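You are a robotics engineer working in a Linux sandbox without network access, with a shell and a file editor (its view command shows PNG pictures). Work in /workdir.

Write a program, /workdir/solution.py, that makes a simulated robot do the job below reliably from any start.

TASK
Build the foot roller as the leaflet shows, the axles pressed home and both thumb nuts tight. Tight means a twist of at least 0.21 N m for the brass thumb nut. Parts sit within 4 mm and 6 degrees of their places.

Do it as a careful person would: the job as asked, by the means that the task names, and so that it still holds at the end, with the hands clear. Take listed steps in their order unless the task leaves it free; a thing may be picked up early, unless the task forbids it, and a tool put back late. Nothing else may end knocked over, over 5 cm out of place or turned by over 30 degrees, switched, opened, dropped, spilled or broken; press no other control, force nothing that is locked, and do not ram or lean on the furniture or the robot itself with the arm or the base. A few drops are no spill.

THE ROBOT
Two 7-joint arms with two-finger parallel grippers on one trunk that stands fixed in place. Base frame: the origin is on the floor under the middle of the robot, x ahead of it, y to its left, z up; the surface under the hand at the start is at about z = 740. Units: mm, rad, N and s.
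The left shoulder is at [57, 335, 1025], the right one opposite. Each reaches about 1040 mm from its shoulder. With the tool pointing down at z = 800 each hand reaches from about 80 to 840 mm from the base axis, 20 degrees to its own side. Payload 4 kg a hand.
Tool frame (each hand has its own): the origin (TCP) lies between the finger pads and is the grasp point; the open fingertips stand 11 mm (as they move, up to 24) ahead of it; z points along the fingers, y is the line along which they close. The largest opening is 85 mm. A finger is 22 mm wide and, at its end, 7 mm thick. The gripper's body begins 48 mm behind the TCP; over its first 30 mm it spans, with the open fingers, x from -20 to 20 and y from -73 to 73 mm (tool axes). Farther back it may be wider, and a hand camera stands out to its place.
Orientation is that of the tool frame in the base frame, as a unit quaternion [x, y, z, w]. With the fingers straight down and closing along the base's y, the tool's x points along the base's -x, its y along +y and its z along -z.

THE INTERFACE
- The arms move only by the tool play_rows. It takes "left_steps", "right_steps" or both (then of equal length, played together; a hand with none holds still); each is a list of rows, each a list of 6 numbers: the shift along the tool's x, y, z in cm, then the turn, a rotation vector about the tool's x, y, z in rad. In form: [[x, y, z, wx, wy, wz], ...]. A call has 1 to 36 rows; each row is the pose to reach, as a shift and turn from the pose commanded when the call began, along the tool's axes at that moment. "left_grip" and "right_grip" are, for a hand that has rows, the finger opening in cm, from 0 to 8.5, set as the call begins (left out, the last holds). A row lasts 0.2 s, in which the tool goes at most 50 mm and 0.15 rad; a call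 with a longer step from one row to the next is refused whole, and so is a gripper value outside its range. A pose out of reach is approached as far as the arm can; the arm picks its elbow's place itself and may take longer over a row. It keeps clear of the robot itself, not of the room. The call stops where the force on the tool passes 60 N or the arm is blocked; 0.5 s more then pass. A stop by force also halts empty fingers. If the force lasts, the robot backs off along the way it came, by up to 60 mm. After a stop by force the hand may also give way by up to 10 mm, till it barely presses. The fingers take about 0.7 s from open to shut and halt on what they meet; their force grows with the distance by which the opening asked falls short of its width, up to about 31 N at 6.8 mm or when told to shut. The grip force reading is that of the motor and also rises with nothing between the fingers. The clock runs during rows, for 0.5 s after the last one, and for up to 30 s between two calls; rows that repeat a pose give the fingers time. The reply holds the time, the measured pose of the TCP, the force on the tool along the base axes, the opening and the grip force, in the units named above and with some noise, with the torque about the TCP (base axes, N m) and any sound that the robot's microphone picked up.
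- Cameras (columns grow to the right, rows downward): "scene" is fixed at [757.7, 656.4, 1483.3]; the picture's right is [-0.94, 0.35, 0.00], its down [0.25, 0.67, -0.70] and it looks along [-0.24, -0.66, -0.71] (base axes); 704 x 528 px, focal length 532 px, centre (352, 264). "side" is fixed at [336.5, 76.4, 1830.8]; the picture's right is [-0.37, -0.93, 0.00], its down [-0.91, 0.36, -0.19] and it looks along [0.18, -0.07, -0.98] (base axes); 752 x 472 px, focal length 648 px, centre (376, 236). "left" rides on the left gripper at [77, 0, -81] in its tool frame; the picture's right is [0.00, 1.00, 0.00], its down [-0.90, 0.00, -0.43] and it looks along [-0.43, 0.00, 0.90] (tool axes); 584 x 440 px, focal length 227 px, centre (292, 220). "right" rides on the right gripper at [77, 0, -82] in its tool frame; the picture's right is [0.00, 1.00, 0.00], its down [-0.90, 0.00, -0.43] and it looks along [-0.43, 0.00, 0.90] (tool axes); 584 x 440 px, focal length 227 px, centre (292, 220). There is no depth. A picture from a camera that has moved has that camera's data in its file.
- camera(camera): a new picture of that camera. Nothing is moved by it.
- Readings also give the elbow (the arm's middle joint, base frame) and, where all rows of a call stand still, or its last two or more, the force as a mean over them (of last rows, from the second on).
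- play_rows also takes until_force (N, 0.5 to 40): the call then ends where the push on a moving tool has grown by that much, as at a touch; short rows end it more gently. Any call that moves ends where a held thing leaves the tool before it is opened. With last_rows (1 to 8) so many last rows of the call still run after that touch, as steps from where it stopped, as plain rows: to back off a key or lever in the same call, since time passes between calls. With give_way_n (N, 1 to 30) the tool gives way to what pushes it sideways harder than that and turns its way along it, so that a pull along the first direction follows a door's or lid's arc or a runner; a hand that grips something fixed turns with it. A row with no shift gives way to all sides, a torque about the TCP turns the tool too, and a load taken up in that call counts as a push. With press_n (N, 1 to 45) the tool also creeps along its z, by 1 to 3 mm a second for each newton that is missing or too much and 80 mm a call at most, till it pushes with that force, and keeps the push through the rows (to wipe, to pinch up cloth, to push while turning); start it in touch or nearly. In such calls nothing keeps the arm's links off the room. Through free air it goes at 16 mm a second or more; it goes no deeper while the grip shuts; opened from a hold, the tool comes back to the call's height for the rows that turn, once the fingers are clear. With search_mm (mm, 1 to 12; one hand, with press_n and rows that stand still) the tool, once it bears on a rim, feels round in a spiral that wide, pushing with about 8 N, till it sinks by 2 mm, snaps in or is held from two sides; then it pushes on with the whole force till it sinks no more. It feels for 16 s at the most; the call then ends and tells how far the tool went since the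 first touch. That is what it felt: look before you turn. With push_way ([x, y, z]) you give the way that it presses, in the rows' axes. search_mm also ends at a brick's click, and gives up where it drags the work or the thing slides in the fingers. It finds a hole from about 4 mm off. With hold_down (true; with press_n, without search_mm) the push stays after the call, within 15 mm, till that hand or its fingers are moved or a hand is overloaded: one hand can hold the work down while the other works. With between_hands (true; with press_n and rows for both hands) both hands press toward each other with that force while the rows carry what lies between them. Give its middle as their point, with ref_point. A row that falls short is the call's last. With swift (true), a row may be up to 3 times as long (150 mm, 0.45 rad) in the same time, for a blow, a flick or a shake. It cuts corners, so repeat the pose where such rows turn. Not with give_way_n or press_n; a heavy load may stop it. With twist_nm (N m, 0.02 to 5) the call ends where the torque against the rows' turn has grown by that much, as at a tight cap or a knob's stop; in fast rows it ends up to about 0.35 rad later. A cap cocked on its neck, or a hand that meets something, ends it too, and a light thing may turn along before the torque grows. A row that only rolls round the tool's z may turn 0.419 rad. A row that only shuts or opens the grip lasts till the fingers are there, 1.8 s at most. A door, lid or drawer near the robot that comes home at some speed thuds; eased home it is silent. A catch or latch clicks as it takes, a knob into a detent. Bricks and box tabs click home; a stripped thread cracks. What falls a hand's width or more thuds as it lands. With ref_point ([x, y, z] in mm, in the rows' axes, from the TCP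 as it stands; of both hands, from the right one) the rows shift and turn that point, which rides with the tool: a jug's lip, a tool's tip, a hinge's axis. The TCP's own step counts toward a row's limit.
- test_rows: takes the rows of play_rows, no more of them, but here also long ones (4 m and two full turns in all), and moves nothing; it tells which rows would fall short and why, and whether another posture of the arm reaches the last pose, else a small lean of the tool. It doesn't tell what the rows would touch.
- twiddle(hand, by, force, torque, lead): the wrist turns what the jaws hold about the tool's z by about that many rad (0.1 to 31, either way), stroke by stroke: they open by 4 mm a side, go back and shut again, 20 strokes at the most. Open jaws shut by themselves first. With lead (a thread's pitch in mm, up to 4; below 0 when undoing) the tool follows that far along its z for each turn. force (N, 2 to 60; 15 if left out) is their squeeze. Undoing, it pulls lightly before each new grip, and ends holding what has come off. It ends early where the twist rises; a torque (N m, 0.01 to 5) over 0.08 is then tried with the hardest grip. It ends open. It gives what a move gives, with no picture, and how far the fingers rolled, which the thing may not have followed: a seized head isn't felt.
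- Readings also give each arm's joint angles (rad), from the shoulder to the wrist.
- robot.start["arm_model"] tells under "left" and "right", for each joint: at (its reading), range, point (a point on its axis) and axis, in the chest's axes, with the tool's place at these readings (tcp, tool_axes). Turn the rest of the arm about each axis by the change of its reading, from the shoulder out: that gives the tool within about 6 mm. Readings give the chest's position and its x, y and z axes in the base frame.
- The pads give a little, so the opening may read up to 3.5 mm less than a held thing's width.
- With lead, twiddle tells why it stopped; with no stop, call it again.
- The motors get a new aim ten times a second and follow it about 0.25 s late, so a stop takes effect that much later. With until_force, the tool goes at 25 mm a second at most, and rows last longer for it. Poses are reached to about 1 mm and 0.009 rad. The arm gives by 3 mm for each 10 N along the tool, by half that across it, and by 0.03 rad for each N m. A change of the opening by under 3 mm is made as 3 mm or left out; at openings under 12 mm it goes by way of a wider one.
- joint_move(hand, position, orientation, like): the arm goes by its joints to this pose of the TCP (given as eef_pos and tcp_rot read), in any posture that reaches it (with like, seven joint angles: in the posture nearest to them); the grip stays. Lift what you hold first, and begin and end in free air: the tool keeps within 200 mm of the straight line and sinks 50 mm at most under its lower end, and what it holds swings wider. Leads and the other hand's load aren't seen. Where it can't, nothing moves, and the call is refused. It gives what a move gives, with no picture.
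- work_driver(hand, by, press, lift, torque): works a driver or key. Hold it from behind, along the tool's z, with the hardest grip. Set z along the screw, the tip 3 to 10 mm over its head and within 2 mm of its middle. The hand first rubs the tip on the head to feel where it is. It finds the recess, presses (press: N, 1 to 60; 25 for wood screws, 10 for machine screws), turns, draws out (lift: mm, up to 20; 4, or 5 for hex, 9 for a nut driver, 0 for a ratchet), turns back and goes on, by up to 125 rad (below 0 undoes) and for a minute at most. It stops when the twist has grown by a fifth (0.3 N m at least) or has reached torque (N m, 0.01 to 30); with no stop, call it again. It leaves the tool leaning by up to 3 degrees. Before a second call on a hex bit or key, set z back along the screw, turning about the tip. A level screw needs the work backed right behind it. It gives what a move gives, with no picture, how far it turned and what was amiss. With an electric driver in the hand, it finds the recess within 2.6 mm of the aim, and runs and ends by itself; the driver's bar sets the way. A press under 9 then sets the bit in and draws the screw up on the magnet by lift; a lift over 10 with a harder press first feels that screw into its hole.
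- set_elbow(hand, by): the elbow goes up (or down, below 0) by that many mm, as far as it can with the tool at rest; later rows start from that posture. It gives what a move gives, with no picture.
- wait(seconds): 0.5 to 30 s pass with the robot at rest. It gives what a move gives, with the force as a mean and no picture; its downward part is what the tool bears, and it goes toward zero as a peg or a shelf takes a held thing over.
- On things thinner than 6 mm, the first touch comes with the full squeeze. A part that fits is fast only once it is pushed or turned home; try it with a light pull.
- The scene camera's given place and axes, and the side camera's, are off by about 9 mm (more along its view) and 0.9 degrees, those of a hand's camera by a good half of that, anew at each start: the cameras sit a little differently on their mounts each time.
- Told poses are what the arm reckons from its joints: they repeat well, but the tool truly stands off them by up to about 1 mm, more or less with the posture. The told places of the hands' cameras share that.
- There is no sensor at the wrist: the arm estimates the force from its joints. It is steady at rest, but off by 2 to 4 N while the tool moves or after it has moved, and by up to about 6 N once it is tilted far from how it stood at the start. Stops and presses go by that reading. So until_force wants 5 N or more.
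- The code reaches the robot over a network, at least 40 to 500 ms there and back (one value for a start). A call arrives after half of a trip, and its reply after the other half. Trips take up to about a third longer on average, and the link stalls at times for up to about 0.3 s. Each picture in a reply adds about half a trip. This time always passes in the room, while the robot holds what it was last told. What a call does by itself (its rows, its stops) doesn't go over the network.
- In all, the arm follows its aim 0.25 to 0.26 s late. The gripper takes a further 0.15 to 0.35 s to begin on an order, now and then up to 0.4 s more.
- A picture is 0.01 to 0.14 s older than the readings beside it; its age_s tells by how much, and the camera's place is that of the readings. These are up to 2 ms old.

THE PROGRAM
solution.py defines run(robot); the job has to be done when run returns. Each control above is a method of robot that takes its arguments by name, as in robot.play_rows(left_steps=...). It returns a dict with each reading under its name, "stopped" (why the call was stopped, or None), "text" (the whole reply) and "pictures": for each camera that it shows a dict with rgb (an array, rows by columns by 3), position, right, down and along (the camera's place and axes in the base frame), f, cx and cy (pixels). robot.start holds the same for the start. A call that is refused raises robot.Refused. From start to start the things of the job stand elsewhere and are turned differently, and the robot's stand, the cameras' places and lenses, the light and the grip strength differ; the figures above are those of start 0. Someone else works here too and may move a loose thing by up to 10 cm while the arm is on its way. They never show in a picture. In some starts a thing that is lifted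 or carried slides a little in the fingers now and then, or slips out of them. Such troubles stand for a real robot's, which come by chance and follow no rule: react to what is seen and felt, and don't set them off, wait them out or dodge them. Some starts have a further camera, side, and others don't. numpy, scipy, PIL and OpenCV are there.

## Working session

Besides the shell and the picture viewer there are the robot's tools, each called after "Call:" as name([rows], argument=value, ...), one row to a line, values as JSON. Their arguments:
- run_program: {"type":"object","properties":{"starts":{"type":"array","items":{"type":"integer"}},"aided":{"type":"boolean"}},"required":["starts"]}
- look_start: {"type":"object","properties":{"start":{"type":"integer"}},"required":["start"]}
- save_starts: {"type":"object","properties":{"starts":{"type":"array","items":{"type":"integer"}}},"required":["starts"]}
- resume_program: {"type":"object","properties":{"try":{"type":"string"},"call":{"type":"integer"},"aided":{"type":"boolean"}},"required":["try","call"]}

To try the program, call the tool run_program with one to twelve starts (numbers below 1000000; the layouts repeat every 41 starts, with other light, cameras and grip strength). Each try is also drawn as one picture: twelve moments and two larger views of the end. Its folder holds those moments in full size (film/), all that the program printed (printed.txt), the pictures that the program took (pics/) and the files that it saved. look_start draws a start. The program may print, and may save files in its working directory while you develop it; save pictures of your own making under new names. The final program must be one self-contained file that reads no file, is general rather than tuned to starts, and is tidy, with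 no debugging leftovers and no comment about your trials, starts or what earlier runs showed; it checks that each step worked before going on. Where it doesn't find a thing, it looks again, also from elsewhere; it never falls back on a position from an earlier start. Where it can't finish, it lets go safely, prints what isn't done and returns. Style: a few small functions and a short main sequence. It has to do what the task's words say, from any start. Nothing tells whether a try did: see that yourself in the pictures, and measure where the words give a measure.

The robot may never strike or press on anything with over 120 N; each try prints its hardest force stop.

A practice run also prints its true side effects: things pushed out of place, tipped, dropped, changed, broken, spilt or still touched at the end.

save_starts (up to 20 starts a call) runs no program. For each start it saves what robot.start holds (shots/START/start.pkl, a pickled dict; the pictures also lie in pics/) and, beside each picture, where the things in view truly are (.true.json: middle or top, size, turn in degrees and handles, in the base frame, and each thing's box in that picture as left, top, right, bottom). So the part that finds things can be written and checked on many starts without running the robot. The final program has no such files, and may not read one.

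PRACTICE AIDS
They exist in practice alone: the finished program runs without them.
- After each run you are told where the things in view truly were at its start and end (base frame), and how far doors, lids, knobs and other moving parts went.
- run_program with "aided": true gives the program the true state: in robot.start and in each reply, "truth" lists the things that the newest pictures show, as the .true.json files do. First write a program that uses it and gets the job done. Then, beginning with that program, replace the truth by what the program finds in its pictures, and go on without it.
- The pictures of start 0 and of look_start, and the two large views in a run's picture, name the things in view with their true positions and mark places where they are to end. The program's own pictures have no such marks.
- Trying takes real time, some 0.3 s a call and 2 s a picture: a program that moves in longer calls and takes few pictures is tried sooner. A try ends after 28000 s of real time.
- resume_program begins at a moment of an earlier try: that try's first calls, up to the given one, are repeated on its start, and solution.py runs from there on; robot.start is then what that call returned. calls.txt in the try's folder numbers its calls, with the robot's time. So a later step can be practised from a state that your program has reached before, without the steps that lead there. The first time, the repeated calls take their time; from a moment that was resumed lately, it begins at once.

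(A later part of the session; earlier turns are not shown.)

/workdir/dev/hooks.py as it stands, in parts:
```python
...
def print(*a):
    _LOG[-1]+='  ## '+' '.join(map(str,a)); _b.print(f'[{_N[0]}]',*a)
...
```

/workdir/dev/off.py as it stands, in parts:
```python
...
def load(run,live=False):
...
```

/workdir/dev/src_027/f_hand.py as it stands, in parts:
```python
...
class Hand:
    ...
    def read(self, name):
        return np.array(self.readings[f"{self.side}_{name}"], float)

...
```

View /workdir/dev/v.jpg

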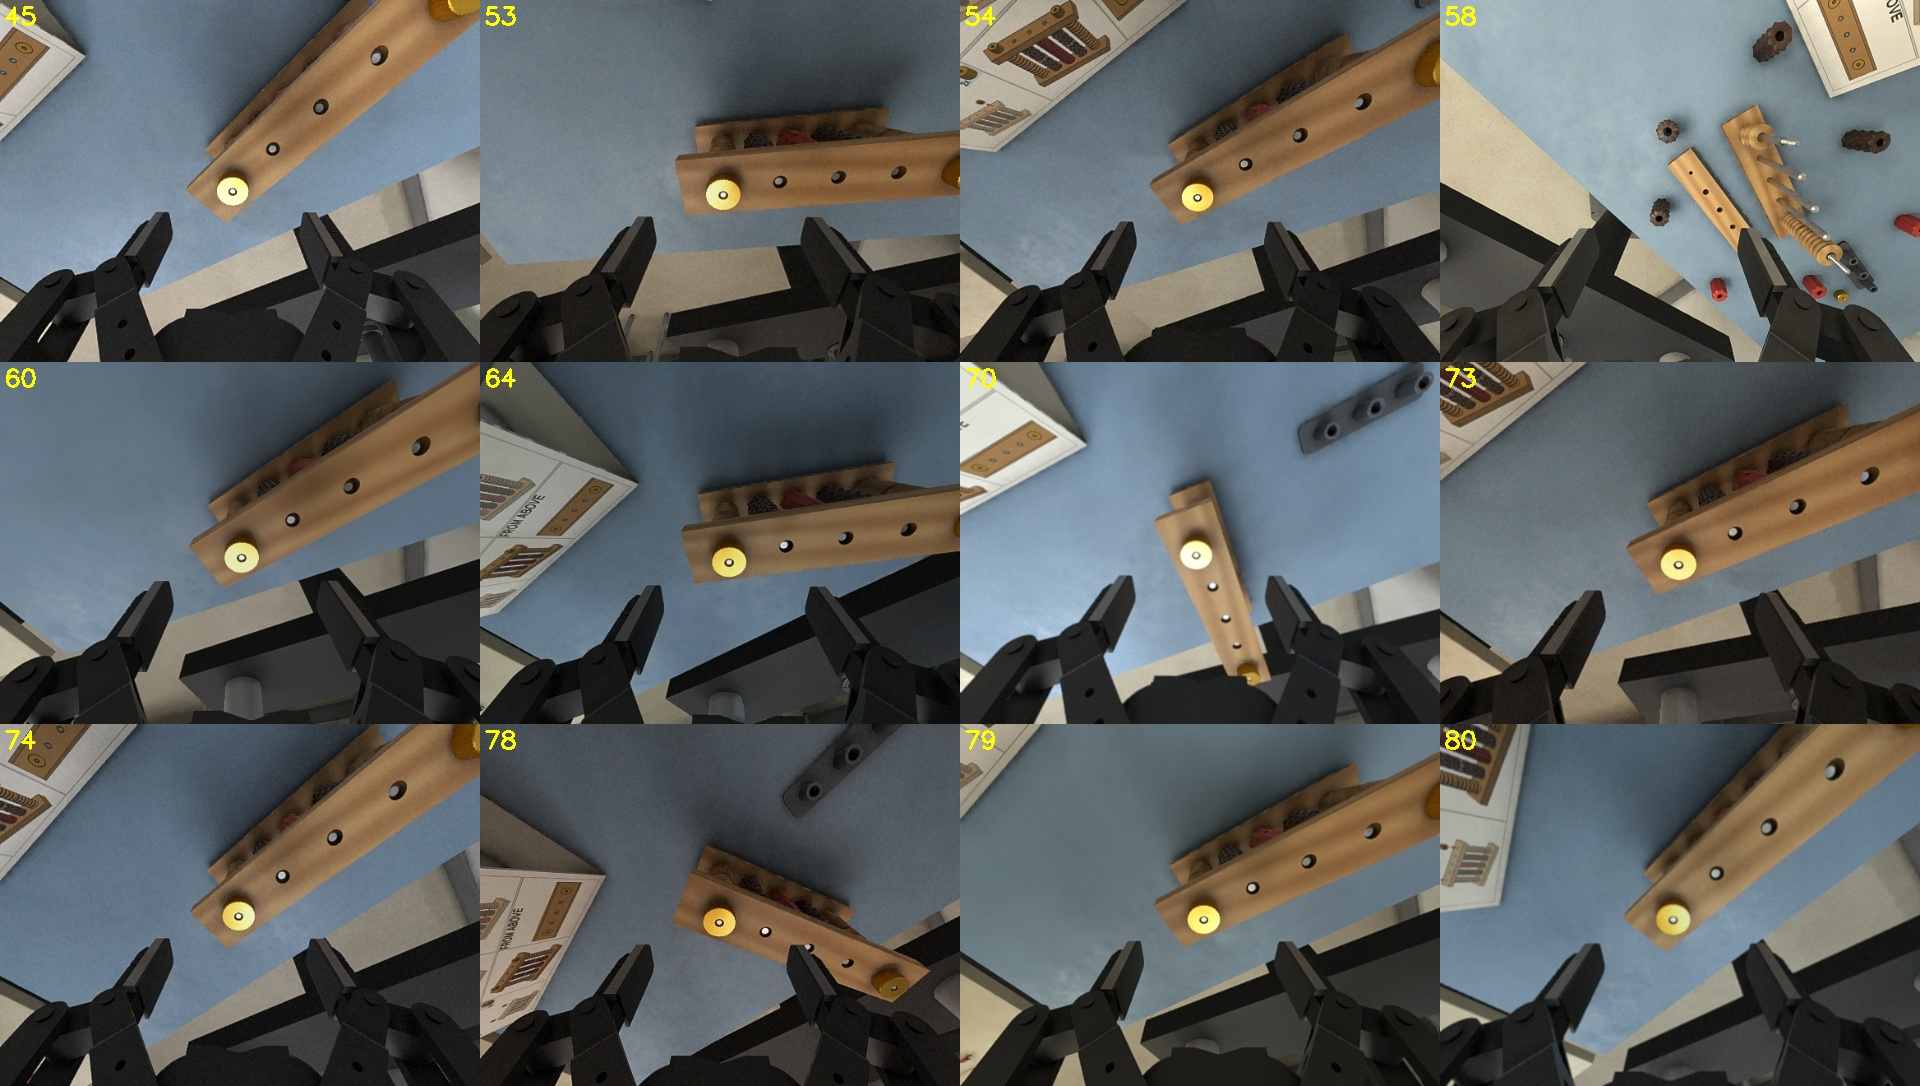

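View /workdir/dev/v2.jpg

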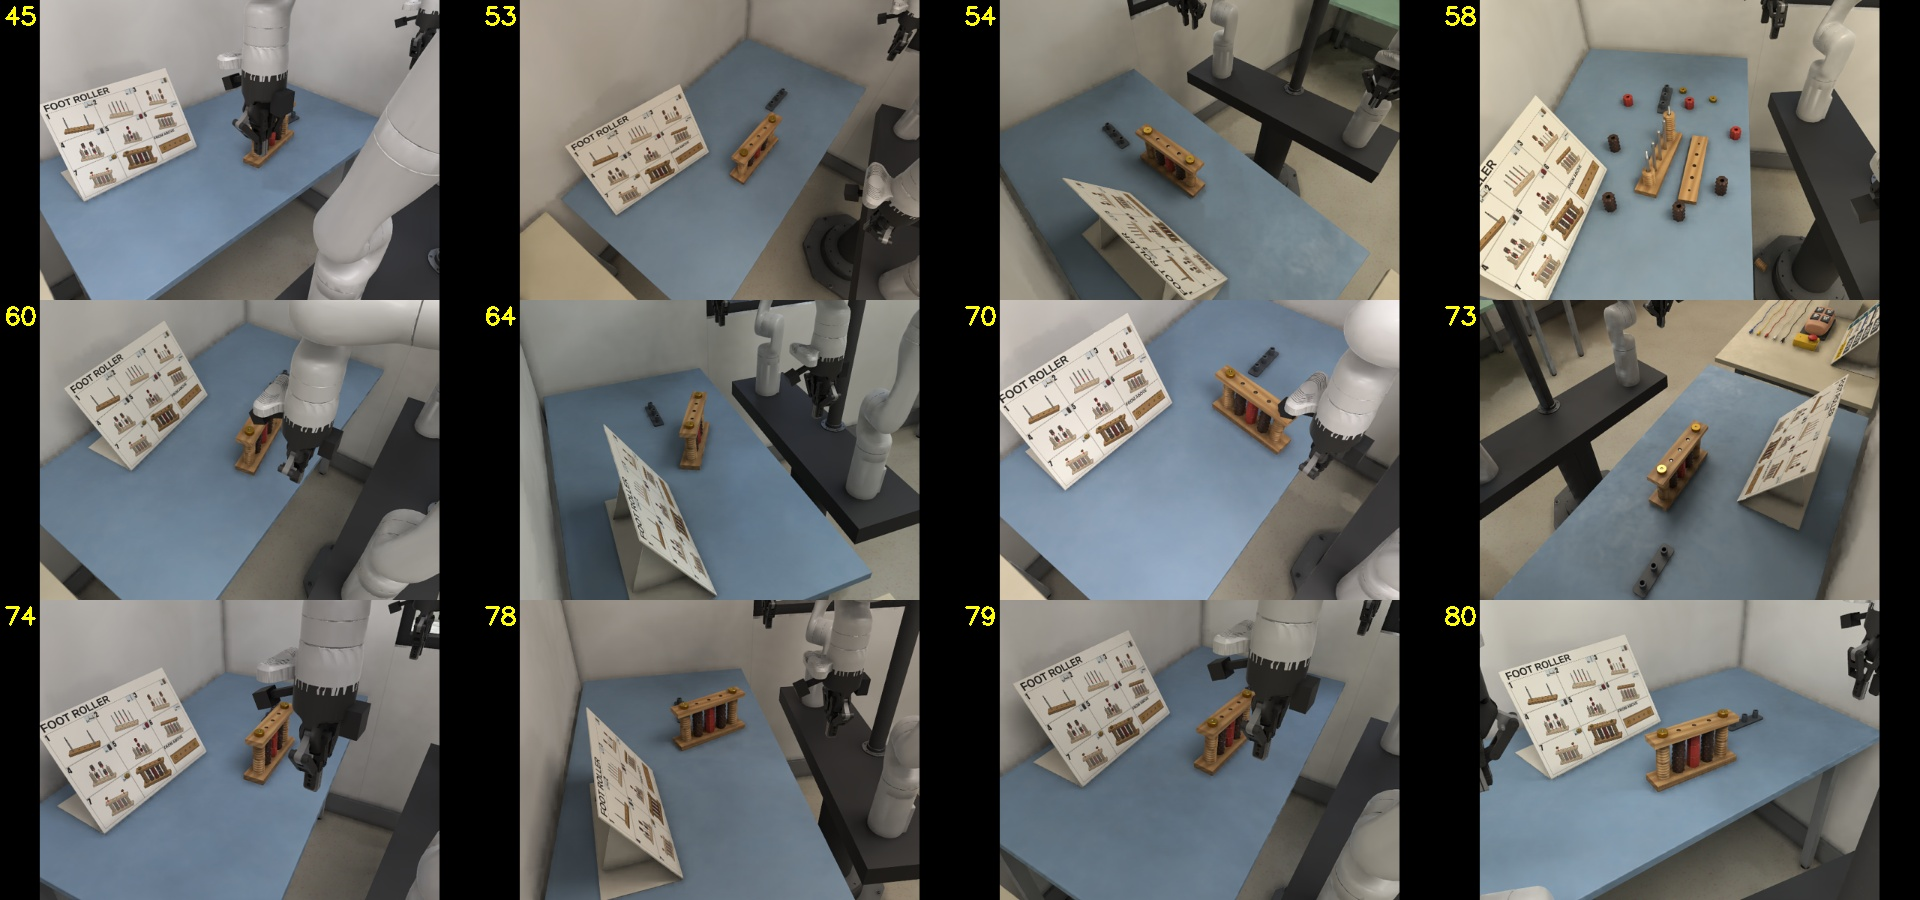

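```bash
cd /workdir && python3 - <<'EOF'
import cv2,numpy as np,glob,os
for s,name,n0,n1 in ((73,'v.jpg',20,132),(74,'v2.jpg',20,110)):
    F=[f for f in sorted(glob.glob(f'runs/027_start{s}/pics/*.png'))][n0:n1]
    import json
    F=[f for f in F if json.load(open(f[:-4]+'.json'))['position'][2]<1105]
    ims=[]
    for f in F[:56]:
        im=cv2.resize(np.clip(cv2.imread(f)[:330,72:512]*1.4,0,255).astype(np.uint8),(240,180),interpolation=cv2.INTER_AREA); cv2.putText(im,os.path.basename(f)[:5],(2,14),0,.5,(0,255,255),1); ims.append(im)
    while len(ims)%8: ims.append(ims[0]*0)
    cv2.imwrite('dev/'+name,np.vstack([np.hstack(ims[i:i+8]) for i in range(0,len(ims),8)]))
EOF
```

```text
(no output)
```

View /workdir/dev/v.jpg

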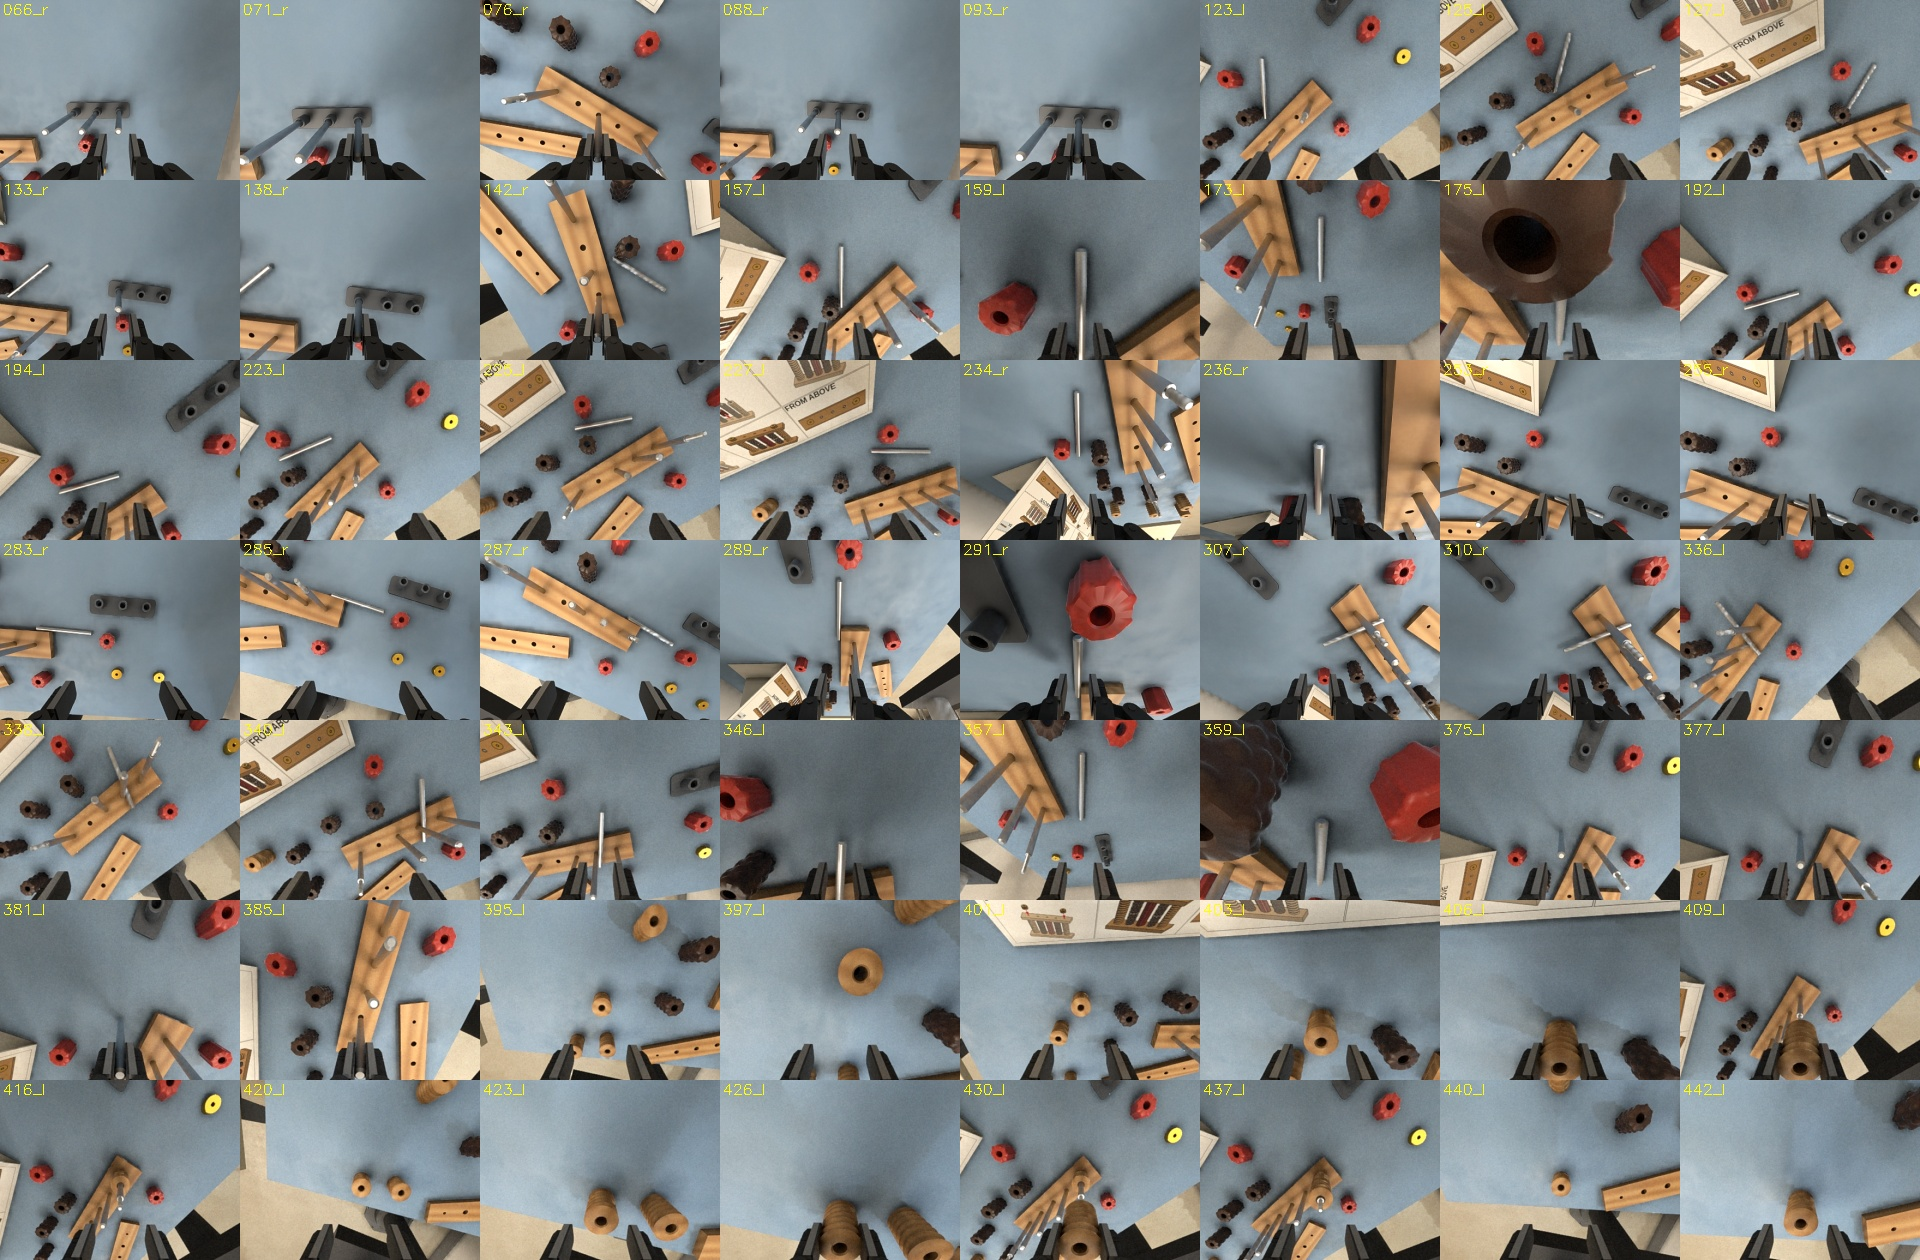

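```bash
cd /workdir && cat > dev/su.py <<'EOF'
import sys,re,glob,pickle,numpy as np
for run in sorted(glob.glob('/workdir/runs/0*/log.txt')):
    if not any(run.split('/')[-2].startswith(a) for a in sys.argv[1:]): continue
    L=open(run).read().split('\n'); rec=None
    def P(l):
        m=re.match(r"(\d+) t\S+ (\w) (\S+) (\{.*?\}) p(\[.*?\]) h(\S+) l(\S+) F(\[.*?\]) T(\[.*?\]) o(\S+) g(\S+)",l)
        return m and dict(n=int(m[1]),s=m[2],tag=m[3],p=np.array(eval(m[5])),h=float(m[6]),l=float(m[7]),F=eval(m[8]),o=float(m[10]),g=float(m[11]))
    R=[r for r in map(P,L) if r]
    for i,r in enumerate(R):
        if 'let_go/put_down' in r['tag'] and r['l']>.8 and R[i-1]['o']<12:
            rec=rec or pickle.load(open(run.replace('log.txt','rec.pkl'),'rb'))
            g=next(q for q in R[i::-1] if 'grip/pick' in q['tag']); b=R[i-1]
            A=[t for x in rec if r['n']<x['call']<r['n']+40 and x['truth'] for t in x['truth'] if 'axle' in t['name']]
            ah=np.array([np.cos(b['h']),np.sin(b['h'])]); side=np.array([-ah[1],ah[0]])
            up=[t for t in A if t['tilt']<10 and np.linalg.norm(np.array(t['centre'][:2])-b['p'][:2])<35]
            dn=[t for t in A if t['tilt']>10]
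            t=(up or dn or [None])[0]
            d=np.array(t['centre'][:2])-b['p'][:2] if t else np.zeros(2)
            print(run.split('/')[-2],r['n'],r['s'],'UP ' if up else 'FELL',f"pick l{g['l']} z{g['p'][2]} Fz{g['F'][2]} g{g['g']} | pre l{R[i-2]['l']} put l{b['l']} err{np.degrees(b['l']-g['l']-np.pi/2):.1f} z{b['p'][2]} F{b['F']} after l{r['l']} dp{(r['p']-b['p']).round(1)} ahead{d@ah:.0f} side{d@side:.0f}")
EOF
python3 dev/su.py 01 02; ls dev/*.py
```

```text
015_start12 315 r FELL pick l-0.598 z766.9 Fz-1.8 g28.0 | pre l0.975 put l0.978 err0.3 z806.8 F[-1.7, 3.2, -1.2] after l0.969 dp[0.  0.  0.1] ahead22 side1
015_start13 130 r FELL pick l-0.448 z768.0 Fz1.6 g42.5 | pre l1.127 put l1.121 err-0.1 z807.3 F[2.2, -1.1, 1.6] after l1.123 dp[ 0.   1.1 -0.1] ahead23 side-1
015_start7 201 r FELL pick l-0.447 z767.6 Fz-0.2 g36.7 | pre l1.118 put l1.123 err-0.0 z846.7 F[1.6, 0.7, 2.7] after l1.124 dp[-0.4 -0.3 -3. ] ahead22 side0
015_start8 132 r UP  pick l-0.445 z768.5 Fz1.8 g20.8 | pre l1.115 put l1.121 err-0.3 z769.6 F[-0.6, -2.3, -1.2] after l1.12 dp[-0.2  0.  -0.1] ahead23 side-0
022_start16 116 l FELL pick l-0.441 z768.4 Fz2.8 g41.1 | pre l1.126 put l1.13 err0.0 z833.4 F[1.4, 1.8, 8.3] after l1.132 dp[ 0.   0.1 -0.1] ahead24 side-0
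022_start17 155 r FELL pick l-0.456 z768.4 Fz-0.8 g19.8 | pre l1.118 put l1.12 err0.3 z807.7 F[0.9, 2.7, 0.4] after l1.12 dp[ 0.  -0.1 -0.1] ahead99 side14
022_start17 212 r FELL pick l-0.448 z767.8 Fz-1.1 g19.9 | pre l1.118 put l1.126 err0.2 z832.2 F[1.4, 3.5, 0.3] after l1.125 dp[0. 0. 0.] ahead22 side0
022_start22 98 r FELL pick l-0.449 z768.3 Fz-0.2 g29.6 | pre l1.119 put l1.121 err-0.0 z805.5 F[0.6, 2.4, 1.1] after l1.121 dp[-0.1  0.   0. ] ahead23 side-1
022_start22 404 l FELL pick l-0.448 z767.8 Fz0.2 g29.5 | pre l1.121 put l1.124 err0.1 z808.4 F[1.6, -0.4, 0.5] after l1.124 dp[ 0.   0.  -0.1] ahead0 side0
022_start24 154 l FELL pick l-0.603 z767.7 Fz-0.4 g24.1 | pre l0.971 put l0.97 err0.1 z861.6 F[-1.5, 0.8, 1.9] after l0.968 dp[0.1 0.1 0.2] ahead19 side1
022_start27 135 r FELL pick l-0.45 z768.4 Fz0.5 g23.1 | pre l1.12 put l1.129 err0.5 z805.4 F[1.0, 3.7, 2.4] after l1.117 dp[-0.8 -0.2  0.3] ahead22 side-0
022_start9 179 r UP  pick l-0.45 z768.9 Fz-0.8 g39.9 | pre l1.12 put l1.12 err-0.0 z807.4 F[0.7, -0.5, 1.6] after l1.12 dp[ 0.   0.1 -0.1] ahead23 side-1
024_start27 196 r FELL pick l-0.452 z767.6 Fz2.3 g22.8 | pre l1.119 put l1.129 err0.6 z806.0 F[0.9, 3.7, 3.5] after l1.129 dp[ 0.  -0.1  0. ] ahead-35 side133
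024_start27 246 r UP  pick l-0.449 z768.2 Fz1.5 g22.6 | pre l1.12 put l1.128 err0.4 z819.8 F[-0.2, 3.2, 3.0] after l1.128 dp[ 0.4 -0.5  0. ] ahead21 side-1
024_start42 145 l FELL pick l-0.601 z767.3 Fz3.4 g32.1 | pre l0.967 put l0.979 err0.5 z781.0 F[-2.7, 0.6, 4.4] after l0.979 dp[-0.2  0.  -0.2] ahead22 side1
024_start63 137 r UP  pick l-0.455 z768.6 Fz-0.4 g26.0 | pre l1.122 put l1.124 err0.5 z834.7 F[2.8, -1.0, 1.2] after l1.115 dp[-0.1  0.1  0.1] ahead23 side0
024_start77 129 l FELL pick l-0.448 z786.3 Fz0.7 g44.8 | pre l1.116 put l1.123 err0.0 z821.3 F[2.9, 0.4, 0.9] after l1.123 dp[ 0.   0.1 -0.1] ahead-22 side60
025_start46 340 r FELL pick l-0.449 z767.7 Fz1.4 g24.3 | pre l1.123 put l1.128 err0.4 z806.9 F[0.7, -1.5, 2.3] after l1.116 dp[-0.5  0.2  0.1] ahead-51 side-11
025_start46 403 r FELL pick l-0.456 z767.2 Fz0.9 g25.1 | pre l1.122 put l1.123 err0.5 z806.6 F[0.6, -1.5, 1.7] after l1.122 dp[ 0.   0.  -0.1] ahead79 side-58
025_start46 454 r UP  pick l-0.451 z767.4 Fz0.4 g24.5 | pre l1.125 put l1.118 err-0.1 z835.0 F[1.0, -0.4, 1.9] after l1.117 dp[-0.9 -0.5  0.1] ahead23 side0
dev/ba.py
dev/base.py
dev/cl.py
dev/col.py
dev/cutoff.py
dev/e1.py
dev/e10.py
dev/e11.py
dev/e12.py
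dev/e2.py
dev/e3.py
dev/e4.py
dev/e5.py
dev/e6.py
dev/e7.py
dev/e8.py
dev/e9.py
dev/ed.py
dev/ev.py
dev/grid.py
dev/hooks.py
dev/inject.py
dev/lay.py
dev/lg.py
dev/maps.py
dev/mock.py
dev/mont.py
dev/nl.py
dev/nuts.py
dev/off.py
dev/pv.py
dev/rp.py
dev/sb.py
dev/show.py
dev/su.py
dev/t1.py
dev/t10.py
dev/t11.py
dev/t12.py
dev/t13.py
dev/t14.py
dev/t15.py
dev/t16.py
dev/t17.py
dev/t18.py
dev/t19.py
dev/t2.py
dev/t20.py
dev/t21.py
dev/t22.py
dev/t23.py
dev/t24.py
dev/t25.py
dev/t26.py
dev/t3.py
dev/t30.py
dev/t31.py
dev/t32.py
dev/t33.py
dev/t34.py
dev/t35.py
dev/t36.py
dev/t37.py
dev/t38.py
dev/t39.py
dev/t4.py
dev/t40.py
dev/t41.py
dev/t42.py
dev/t5.py
dev/t6.py
dev/t7.py
dev/t8.py
dev/t9.py
dev/tr.py
```

```bash
cd /workdir && cp solution.py dev/solution_027.py && cmp solution.py runs/027_start73/solution.py && cat > dev/cp.py <<'EOF'
"""cp.py RUN from to : calls with durations and picture names"""
import sys,glob,os
run='/workdir/runs/'+sys.argv[1]; F=iter([os.path.basename(f)[:5] for f in sorted(glob.glob(run+'/pics/*.png')) if '/000_' not in f]); p=0; out=[]
for l in open(run+'/calls.txt'):
    n,t,_,k=l.split()[:4]; d=float(t)-p; p=float(t); name='#'+next(F) if k=='camera' else f'{d:.1f}'+('' if k=='play_rows' else k[:2])
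    if int(sys.argv[2])<=int(n)<=int(sys.argv[3]): out.append(f'{n}:{name}')
print(' '.join(out))
EOF
python3 dev/cp.py 027_start73 135 345; echo; python3 dev/cp.py 027_start74 50 300; cat dev/inject.py; python3 - <<'EOF'
import pickle
r=pickle.load(open('/workdir/runs/025_start46/rec.pkl','rb'))
print([t for t in r[20]['truth'] if 'axle' in t['name']][:1])
EOF
```

```text
135:1.1 136:3.3 137:3.4 138:1.5 139:2.2 140:5.0 141:3.5 142:#173_l 143:2.3 144:#175_l 145:2.0 146:1.4 147:2.6 148:4.7 149:5.0 150:1.5 151:1.1 152:3.8 153:3.2 154:1.6 155:1.4 156:2.4 157:1.6 158:4.6 159:#192_l 160:1.6 161:#194_l 162:3.0 163:1.6 164:1.7 165:1.3 166:3.4 167:#201_l 168:2.4 169:#203_l 170:2.6 171:#205_l 172:2.2 173:#207_l 174:2.6 175:2.4 176:1.3 177:#212_r 178:2.4 179:#214_r 180:2.4 181:#216_r 182:2.2 183:#218_r 184:11.9 185:3.4 186:1.2 187:#223_l 188:2.2 189:#225_l 190:2.0 191:#227_l 192:2.3 193:2.9 194:3.9 195:1.3 196:2.0 197:#234_r 198:2.1 199:#236_r 200:2.0 201:1.6 202:1.9 203:4.9 204:4.9 205:3.0 206:1.8 207:3.2 208:5.0 209:1.9 210:1.4 211:3.1 212:1.5 213:4.6 214:#253_r 215:1.6 216:#255_r 217:3.1 218:1.4 219:1.5 220:1.5 221:3.3 222:#261_r 223:2.4 224:#263_r 225:2.7 226:#265_r 227:2.3 228:#267_r 229:3.1 230:1.8 231:1.3 232:#272_l 233:2.4 234:#274_l 235:2.7 236:#276_l 237:2.2 238:#278_l 239:12.1 240:3.6 241:1.3 242:#283_r 243:2.1 244:#285_r 245:2.0 246:#287_r 247:5.4 248:#289_r 249:2.3 250:#291_r 251:2.0 252:1.5 253:2.8 254:4.8 255:4.8 256:1.0 257:3.8 258:5.3 259:1.8 260:1.5 261:2.7 262:1.5 263:5.0 264:4.4 265:#307_r 266:1.6 267:#310_r 268:2.9 269:1.5 270:1.5 271:1.3 272:4.5 273:#316_r 274:2.5 275:#318_r 276:2.7 277:#320_r 278:2.2 279:#322_r 280:3.2 281:2.2 282:1.3 283:#326_l 284:2.4 285:#329_l 286:2.8 287:#331_l 288:2.2 289:#333_l 290:11.5 291:1.2 292:#336_l 293:2.0 294:#338_l 295:2.1 296:#340_l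 297:3.4 298:1.3 299:#343_l 300:2.1 301:#346_l 302:2.1 303:1.6 304:2.5 305:3.6 306:1.0 307:4.0 308:4.3 309:1.5 310:2.1 311:1.8 312:#357_l 313:2.3 314:#359_l 315:2.2 316:1.4 317:2.6 318:4.8 319:4.8 320:1.3 321:1.8 322:3.2 323:5.0 324:1.4 325:1.5 326:2.7 327:1.5 328:3.9 329:#375_l 330:1.6 331:#377_l 332:3.1 333:1.6 334:#381_l 335:1.4 336:2.4 337:1.6 338:#385_l 339:1.2 340:2.5 341:2.0 342:2.3 343:4.1 344:1.9 345:2.8

50:1.1 51:#065_r 52:1.5 53:3.5 54:1.6 55:#070_r 56:1.3 57:3.2 58:1.1 59:#075_r 60:1.1 61:2.3 62:1.9 63:2.4 64:1.3 65:1.8 66:2.1 67:3.1 68:#086_r 69:2.2 70:3.5 71:1.5 72:#091_r 73:1.4 74:2.1 75:1.5 76:2.7 77:#097_r 78:2.4 79:#099_r 80:2.4 81:#101_r 82:2.2 83:#103_r 84:2.4 85:1.4 86:1.1 87:#108_l 88:2.4 89:#110_l 90:2.5 91:#112_l 92:2.0 93:#115_l 94:11.0 95:2.9 96:1.1 97:#120_r 98:1.9 99:#122_r 100:2.0 101:#124_r 102:4.1 103:1.1 104:#128_r 105:1.5 106:3.5 107:1.4 108:#132_r 109:1.3 110:3.9 111:1.1 112:#137_r 113:1.0 114:2.4 115:1.9 116:2.1 117:3.9 118:1.8 119:1.7 120:0.9 121:4.7 122:1.5 123:#149_r 124:2.1 125:#152_r 126:1.8 127:1.4 128:1.7 129:4.7 130:4.3 131:0.9 132:1.7se 133:2.9 134:4.8 135:1.3 136:1.4 137:3.3 138:1.4 139:4.3 140:#169_r 141:1.4 142:#171_r 143:2.8 144:1.4 145:1.5 146:1.2 147:2.9 148:#178_r 149:2.2 150:#180_r 151:2.3 152:1.1 153:#183_r 154:2.0 155:#185_r 156:2.4 157:1.5 158:1.1 159:#190_l 160:2.2 161:#192_l 162:2.3 163:#194_l 164:2.0 165:#196_l 166:11.5 167:2.8 168:1.1 169:1.1 170:#202_r 171:1.8 172:#204_r 173:1.9 174:#206_r 175:4.0 176:#208_r 177:1.7 178:#210_r 179:1.8 180:#213_r 181:2.0 182:3.7 183:3.6 184:1.1 185:#218_l 186:2.0 187:#220_l 188:1.9 189:1.5 190:2.0 191:4.8 192:4.8 193:1.1 194:1.0 195:2.9 196:5.0 197:1.5 198:1.3 199:1.7 200:1.5 201:4.5 202:#237_l 203:1.4 204:#239_l 205:2.9 206:1.5 207:1.3 208:1.3 209:3.3 210:#246_l 211:2.4 212:#248_l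 213:2.6 214:#250_l 215:2.0 216:#252_l 217:2.4 218:2.3 219:1.2 220:#256_r 221:2.3 222:#258_r 223:3.2 224:#260_r 225:2.2 226:#263_r 227:11.3 228:1.1 229:#266_r 230:1.8 231:#268_r 232:1.9 233:#270_r 234:3.6 235:1.1 236:#274_r 237:1.9 238:#276_r 239:3.1 240:1.5 241:2.3 242:2.4 243:1.0 244:3.6 245:3.6 246:1.3 247:1.6 248:3.1 249:#288_r 250:2.4 251:#290_r 252:2.6 253:#292_r 254:2.1 255:#294_r 256:3.0 257:2.4se 258:1.3 259:1.2 260:#299_l 261:2.2 262:#301_l 263:2.5 264:#303_l 265:2.0 266:#305_l 267:10.9 268:2.4se 269:3.6 270:1.2 271:#311_r 272:1.9 273:#313_r 274:2.0 275:#315_r 276:2.1 277:3.6 278:4.3 279:1.1 280:1.2 281:#321_l 282:2.1 283:#324_l 284:1.8 285:1.3 286:1.3 287:4.7 288:4.8 289:2.1 290:0.9 291:2.5se 292:3.1 293:5.1 294:1.3 295:1.3 296:2.6 297:2.1 298:3.8 299:#341_l 300:1.6

# ======== practice only: lets go of some parts on the way, to exercise the recovery
ODDS=dict(axle=.5,pale=.35,dark=.35,red=.35,bar=.3,nut=.4)
_st={}; _play=Hand.play
def _play2(self,rows,grip=None,**o):
    import inspect
    if _N[0]>880: raise KeyboardInterrupt
    if 'rng' not in _st:
        _st['rng']=np.random.default_rng(int(np.asarray(self.robot.start['pictures']['scene']['rgb']).sum()))
        _st['at']={k:(_st['rng'].integers(len(STEPS[k][0])*STEPS[k][1]) if _st['rng'].random()<v else -1) for k,v in ODDS.items()}
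    fs=[f.function for f in inspect.stack(0)[1:8]]
    if self.load and fs[:5]==['glide','move','go','travel','mount'] and flat(self.axes@np.array(rows[-1][:3]))>5:
        k=self.load.kind; _st['at'][k]-=1
        if _st['at'][k]==-1:
            n=_st['rng'].integers(1,len(rows)-1); w=self.opening
            _play(self,rows[:n]); print('PRACTICE DROP',k,self.held.at.round())
            step=np.array(rows[1])-rows[0]; step[2]=min(step[2],0); step[3:]=0
            load,left=self.load,self.held; self.load=None
            _play(self,[step*.02,step*.1,step*.4,step*.7],grip=w+8); self.left=left
            raise Trouble(f"the {k} slipped out of the {self.side} hand")
    return _play(self,rows,grip,**o)
Hand.play=_play2
[{'name': 'steel axle', 'centre': [618.0, -325.0, 812.0], 'size': [10.0, 10.0, 133.0], 'yaw': 166.0, 'tilt': 0, 'foot_top_z': [746.0, 879.0]}]
```

View /workdir/dev/v2.jpg

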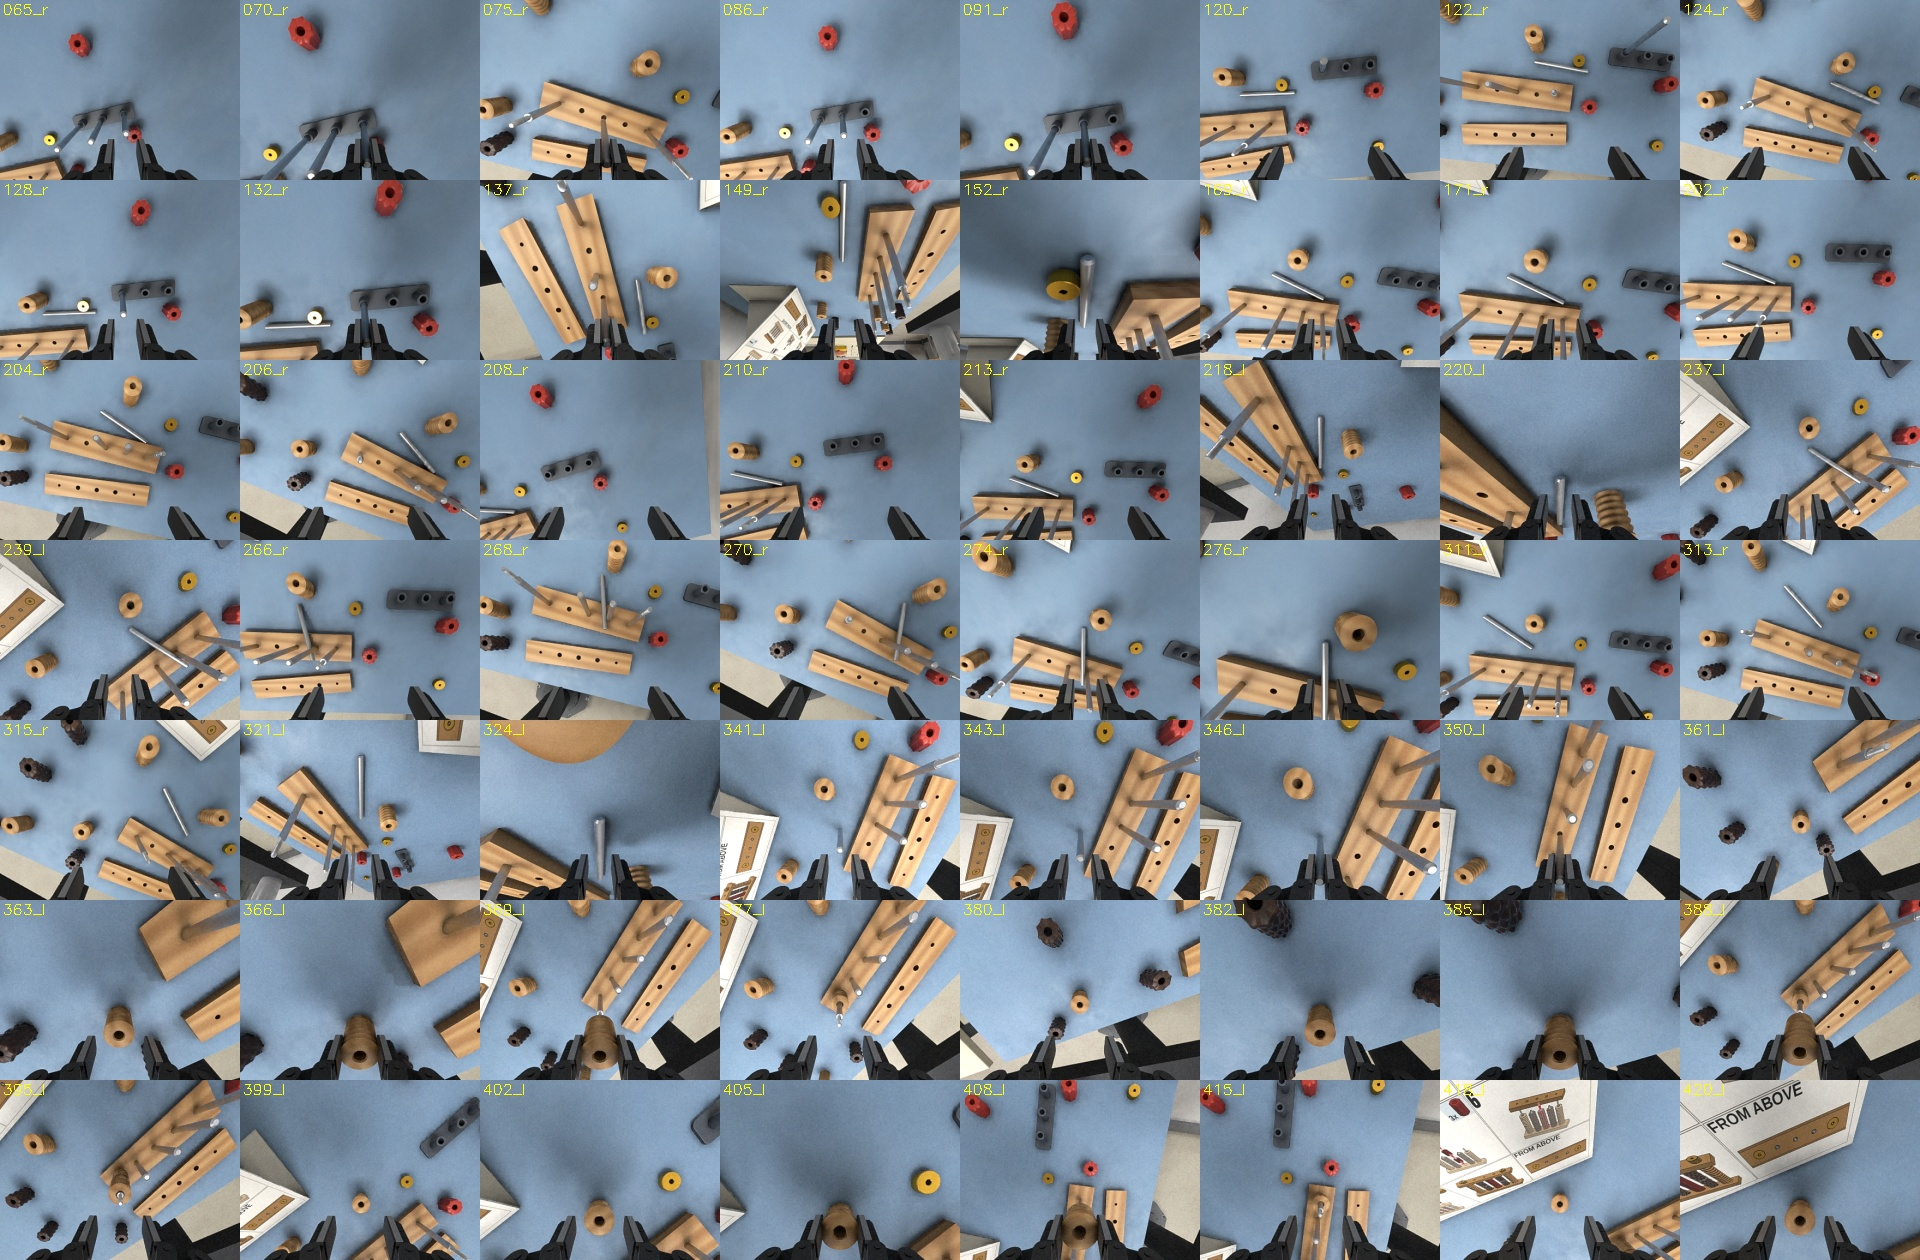

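```bash
cd /workdir && cmp solution.py dev/solution_027.py && cmp solution.py runs/027_start73/solution.py && echo same && wc -l solution.py && python -m py_compile solution.py && grep -nE "open\(|pickle|truth|imwrite|\.save\(|start [0-9]|run [0-9]" solution.py; ls runs | tail -20
```

```text
same
1780 solution.py
025_start67
025_start75
025_start76
025_start77
026_start40
026_start41
026_start45
026_start48
027_start45
027_start53
027_start54
027_start58
027_start60
027_start64
027_start70
027_start73
027_start74
027_start78
027_start79
027_start80
```

```bash
cd /workdir && for d in runs/027_*; do echo "== $d"; tail -n 6 $d/printed.txt; done
```

```text
== runs/027_start45
The nut on seat -2 is down on the bar and tight: the twist at the wrist rose to the torque asked for.
Trouble: the nut slipped out of the right hand.
The nut on seat 2 is down on the bar and tight: the twist at the wrist rose to the torque asked for.
The foot roller is built.
== runs/027_start53
Trouble: the dark is not where it was.
Trouble: the bar does not go onto its seat.
Trouble: the bar has shifted in the fingers.
The nut on seat -2 is down on the bar and tight: the twist at the wrist rose to the torque asked for.
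The nut on seat 2 is down on the bar and tight: the twist at the wrist rose to the torque asked for.
The foot roller is built.
== runs/027_start54
Trouble: the pale is not where it was.
Trouble: the red slipped out of the right hand.
The nut on seat -2 is down on the bar and tight: the twist at the wrist rose to the torque asked for.
The nut on seat 2 is down on the bar and tight: the twist at the wrist rose to the torque asked for.
The foot roller is built.
== runs/027_start58
Trouble: no such part is in sight.
Trouble: no such part is in sight.
Trouble: no such part is in sight.
Trouble: no such part is in sight.
Trouble: no such part is in sight.
Stopped after too many attempts. Not done: pale on seat 2 is missing; dark on seat -1 is missing; dark on seat 1 is missing; red on seat 0 is missing; bar on seat 0 is missing; nut on seat -2 is missing; nut on seat 2 is missing.
== runs/027_start60
Trouble: the dark slipped out of the left hand.
Trouble: the bar has shifted in the fingers.
Trouble: the bar has shifted in the fingers.
The nut on seat -2 is down on the bar and tight: the twist at the wrist rose to the torque asked for.
The nut on seat 2 is down on the bar and tight: the twist at the wrist rose to the torque asked for.
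The foot roller is built.
== runs/027_start64
Trouble: the dark slipped out of the left hand.
The nut on seat -2 is down on the bar and tight: the twist at the wrist rose to the torque asked for.
The nut on seat 2 is down on the bar and tight: the twist at the wrist rose to the torque asked for.
The foot roller is built.
== runs/027_start70
Trouble: a nut does not get tight: it turns too hard, or the strokes slip, at about 0.07 N m.
The nut on seat 2 is down on the bar and tight: the hardest grip slips on it.
The nut on seat -2 is down on the bar and tight: it turns too hard, or the strokes slip, at about 0.38 N m.
The foot roller is built.
== runs/027_start73
Trouble: the pale is not where it was.
The nut on seat -2 is down on the bar and tight: the twist at the wrist rose to the torque asked for.
Trouble: a nut does not get tight: the grip shut on nothing.
Trouble: a nut does not get tight: the grip shut on nothing.
The nut on seat 2 is down on the bar and tight: the hardest grip slips on it.
The foot roller is built.
== runs/027_start74
Trouble: the fingers did not shut on the axle.
Trouble: the bar slipped out of the right hand.
Trouble: the fingers have lost the nut.
The nut on seat -2 is down on the bar and tight: the hardest grip slips on it.
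The nut on seat 2 is down on the bar and tight: the hardest grip slips on it.
The foot roller is built.
== runs/027_start78
Trouble: the bar slipped out of the right hand.
Trouble: the bar does not go onto its seat.
Trouble: the bar has shifted in the fingers.
The nut on seat -2 is down on the bar and tight: the twist at the wrist rose to the torque asked for.
The nut on seat 2 is down on the bar and tight: the twist at the wrist rose to the torque asked for.
The foot roller is built.
== runs/027_start79
Trouble: the bar has shifted in the fingers.
The nut on seat -2 is down on the bar and tight: the twist at the wrist rose to the torque asked for.
The nut on seat 2 is down on the bar and tight: the twist at the wrist rose to the torque asked for.
The foot roller is built.
== runs/027_start80
Trouble: the axle slipped out of the right hand.
The nut on seat -2 is down on the bar and tight: the twist at the wrist rose to the torque asked for.
The nut on seat 2 is down on the bar and tight: the twist at the wrist rose to the torque asked for.
The foot roller is built.
```

```bash
cd /workdir && ls runs/027_start74 runs/027_start74/film | head -50; ls runs/027_start74/pics | tail -8; tail -n 30 runs/027_start74/calls.txt | cut -c1-330
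```

```text
runs/027_start74:
calls.txt
film
film.png
pics
printed.txt
solution.py

runs/027_start74/film:
00_0s.png
01_58s.png
02_105s.png
03_170s.png
04_277s.png
05_391s.png
06_610s.png
07_798s.png
08_984s.png
09_1235s.png
10_1554s.png
11_1877s.png
752_right.json
752_right.png
755_right.json
755_right.png
760_left.json
760_left.png
791_left.json
791_left.png
705 1558.5 s play_rows
706 1559.6 s play_rows
707 1560.9 s play_rows
708 1562.0 s play_rows
709 1563.9 s play_rows
710 1565.3 s play_rows
711 1568.2 s play_rows
712 1569.3 s play_rows
713 1571.2 s play_rows
714 1644.0 s twiddle
715 1645.1 s play_rows
716 1704.5 s twiddle
717 1705.6 s play_rows
718 1774.5 s twiddle
719 1775.6 s play_rows
720 1848.8 s twiddle
721 1849.8 s play_rows
722 1850.7 s play_rows
723 1851.8 s play_rows
724 1852.8 s play_rows
725 1855.9 s play_rows
726 1857.1 s play_rows
727 1862.0 s play_rows
728 1863.5 s play_rows
729 1863.7 s camera
730 1866.4 s play_rows
731 1867.5 s play_rows
732 1872.5 s play_rows
733 1873.4 s play_rows
734 1877.1 s play_rows
```

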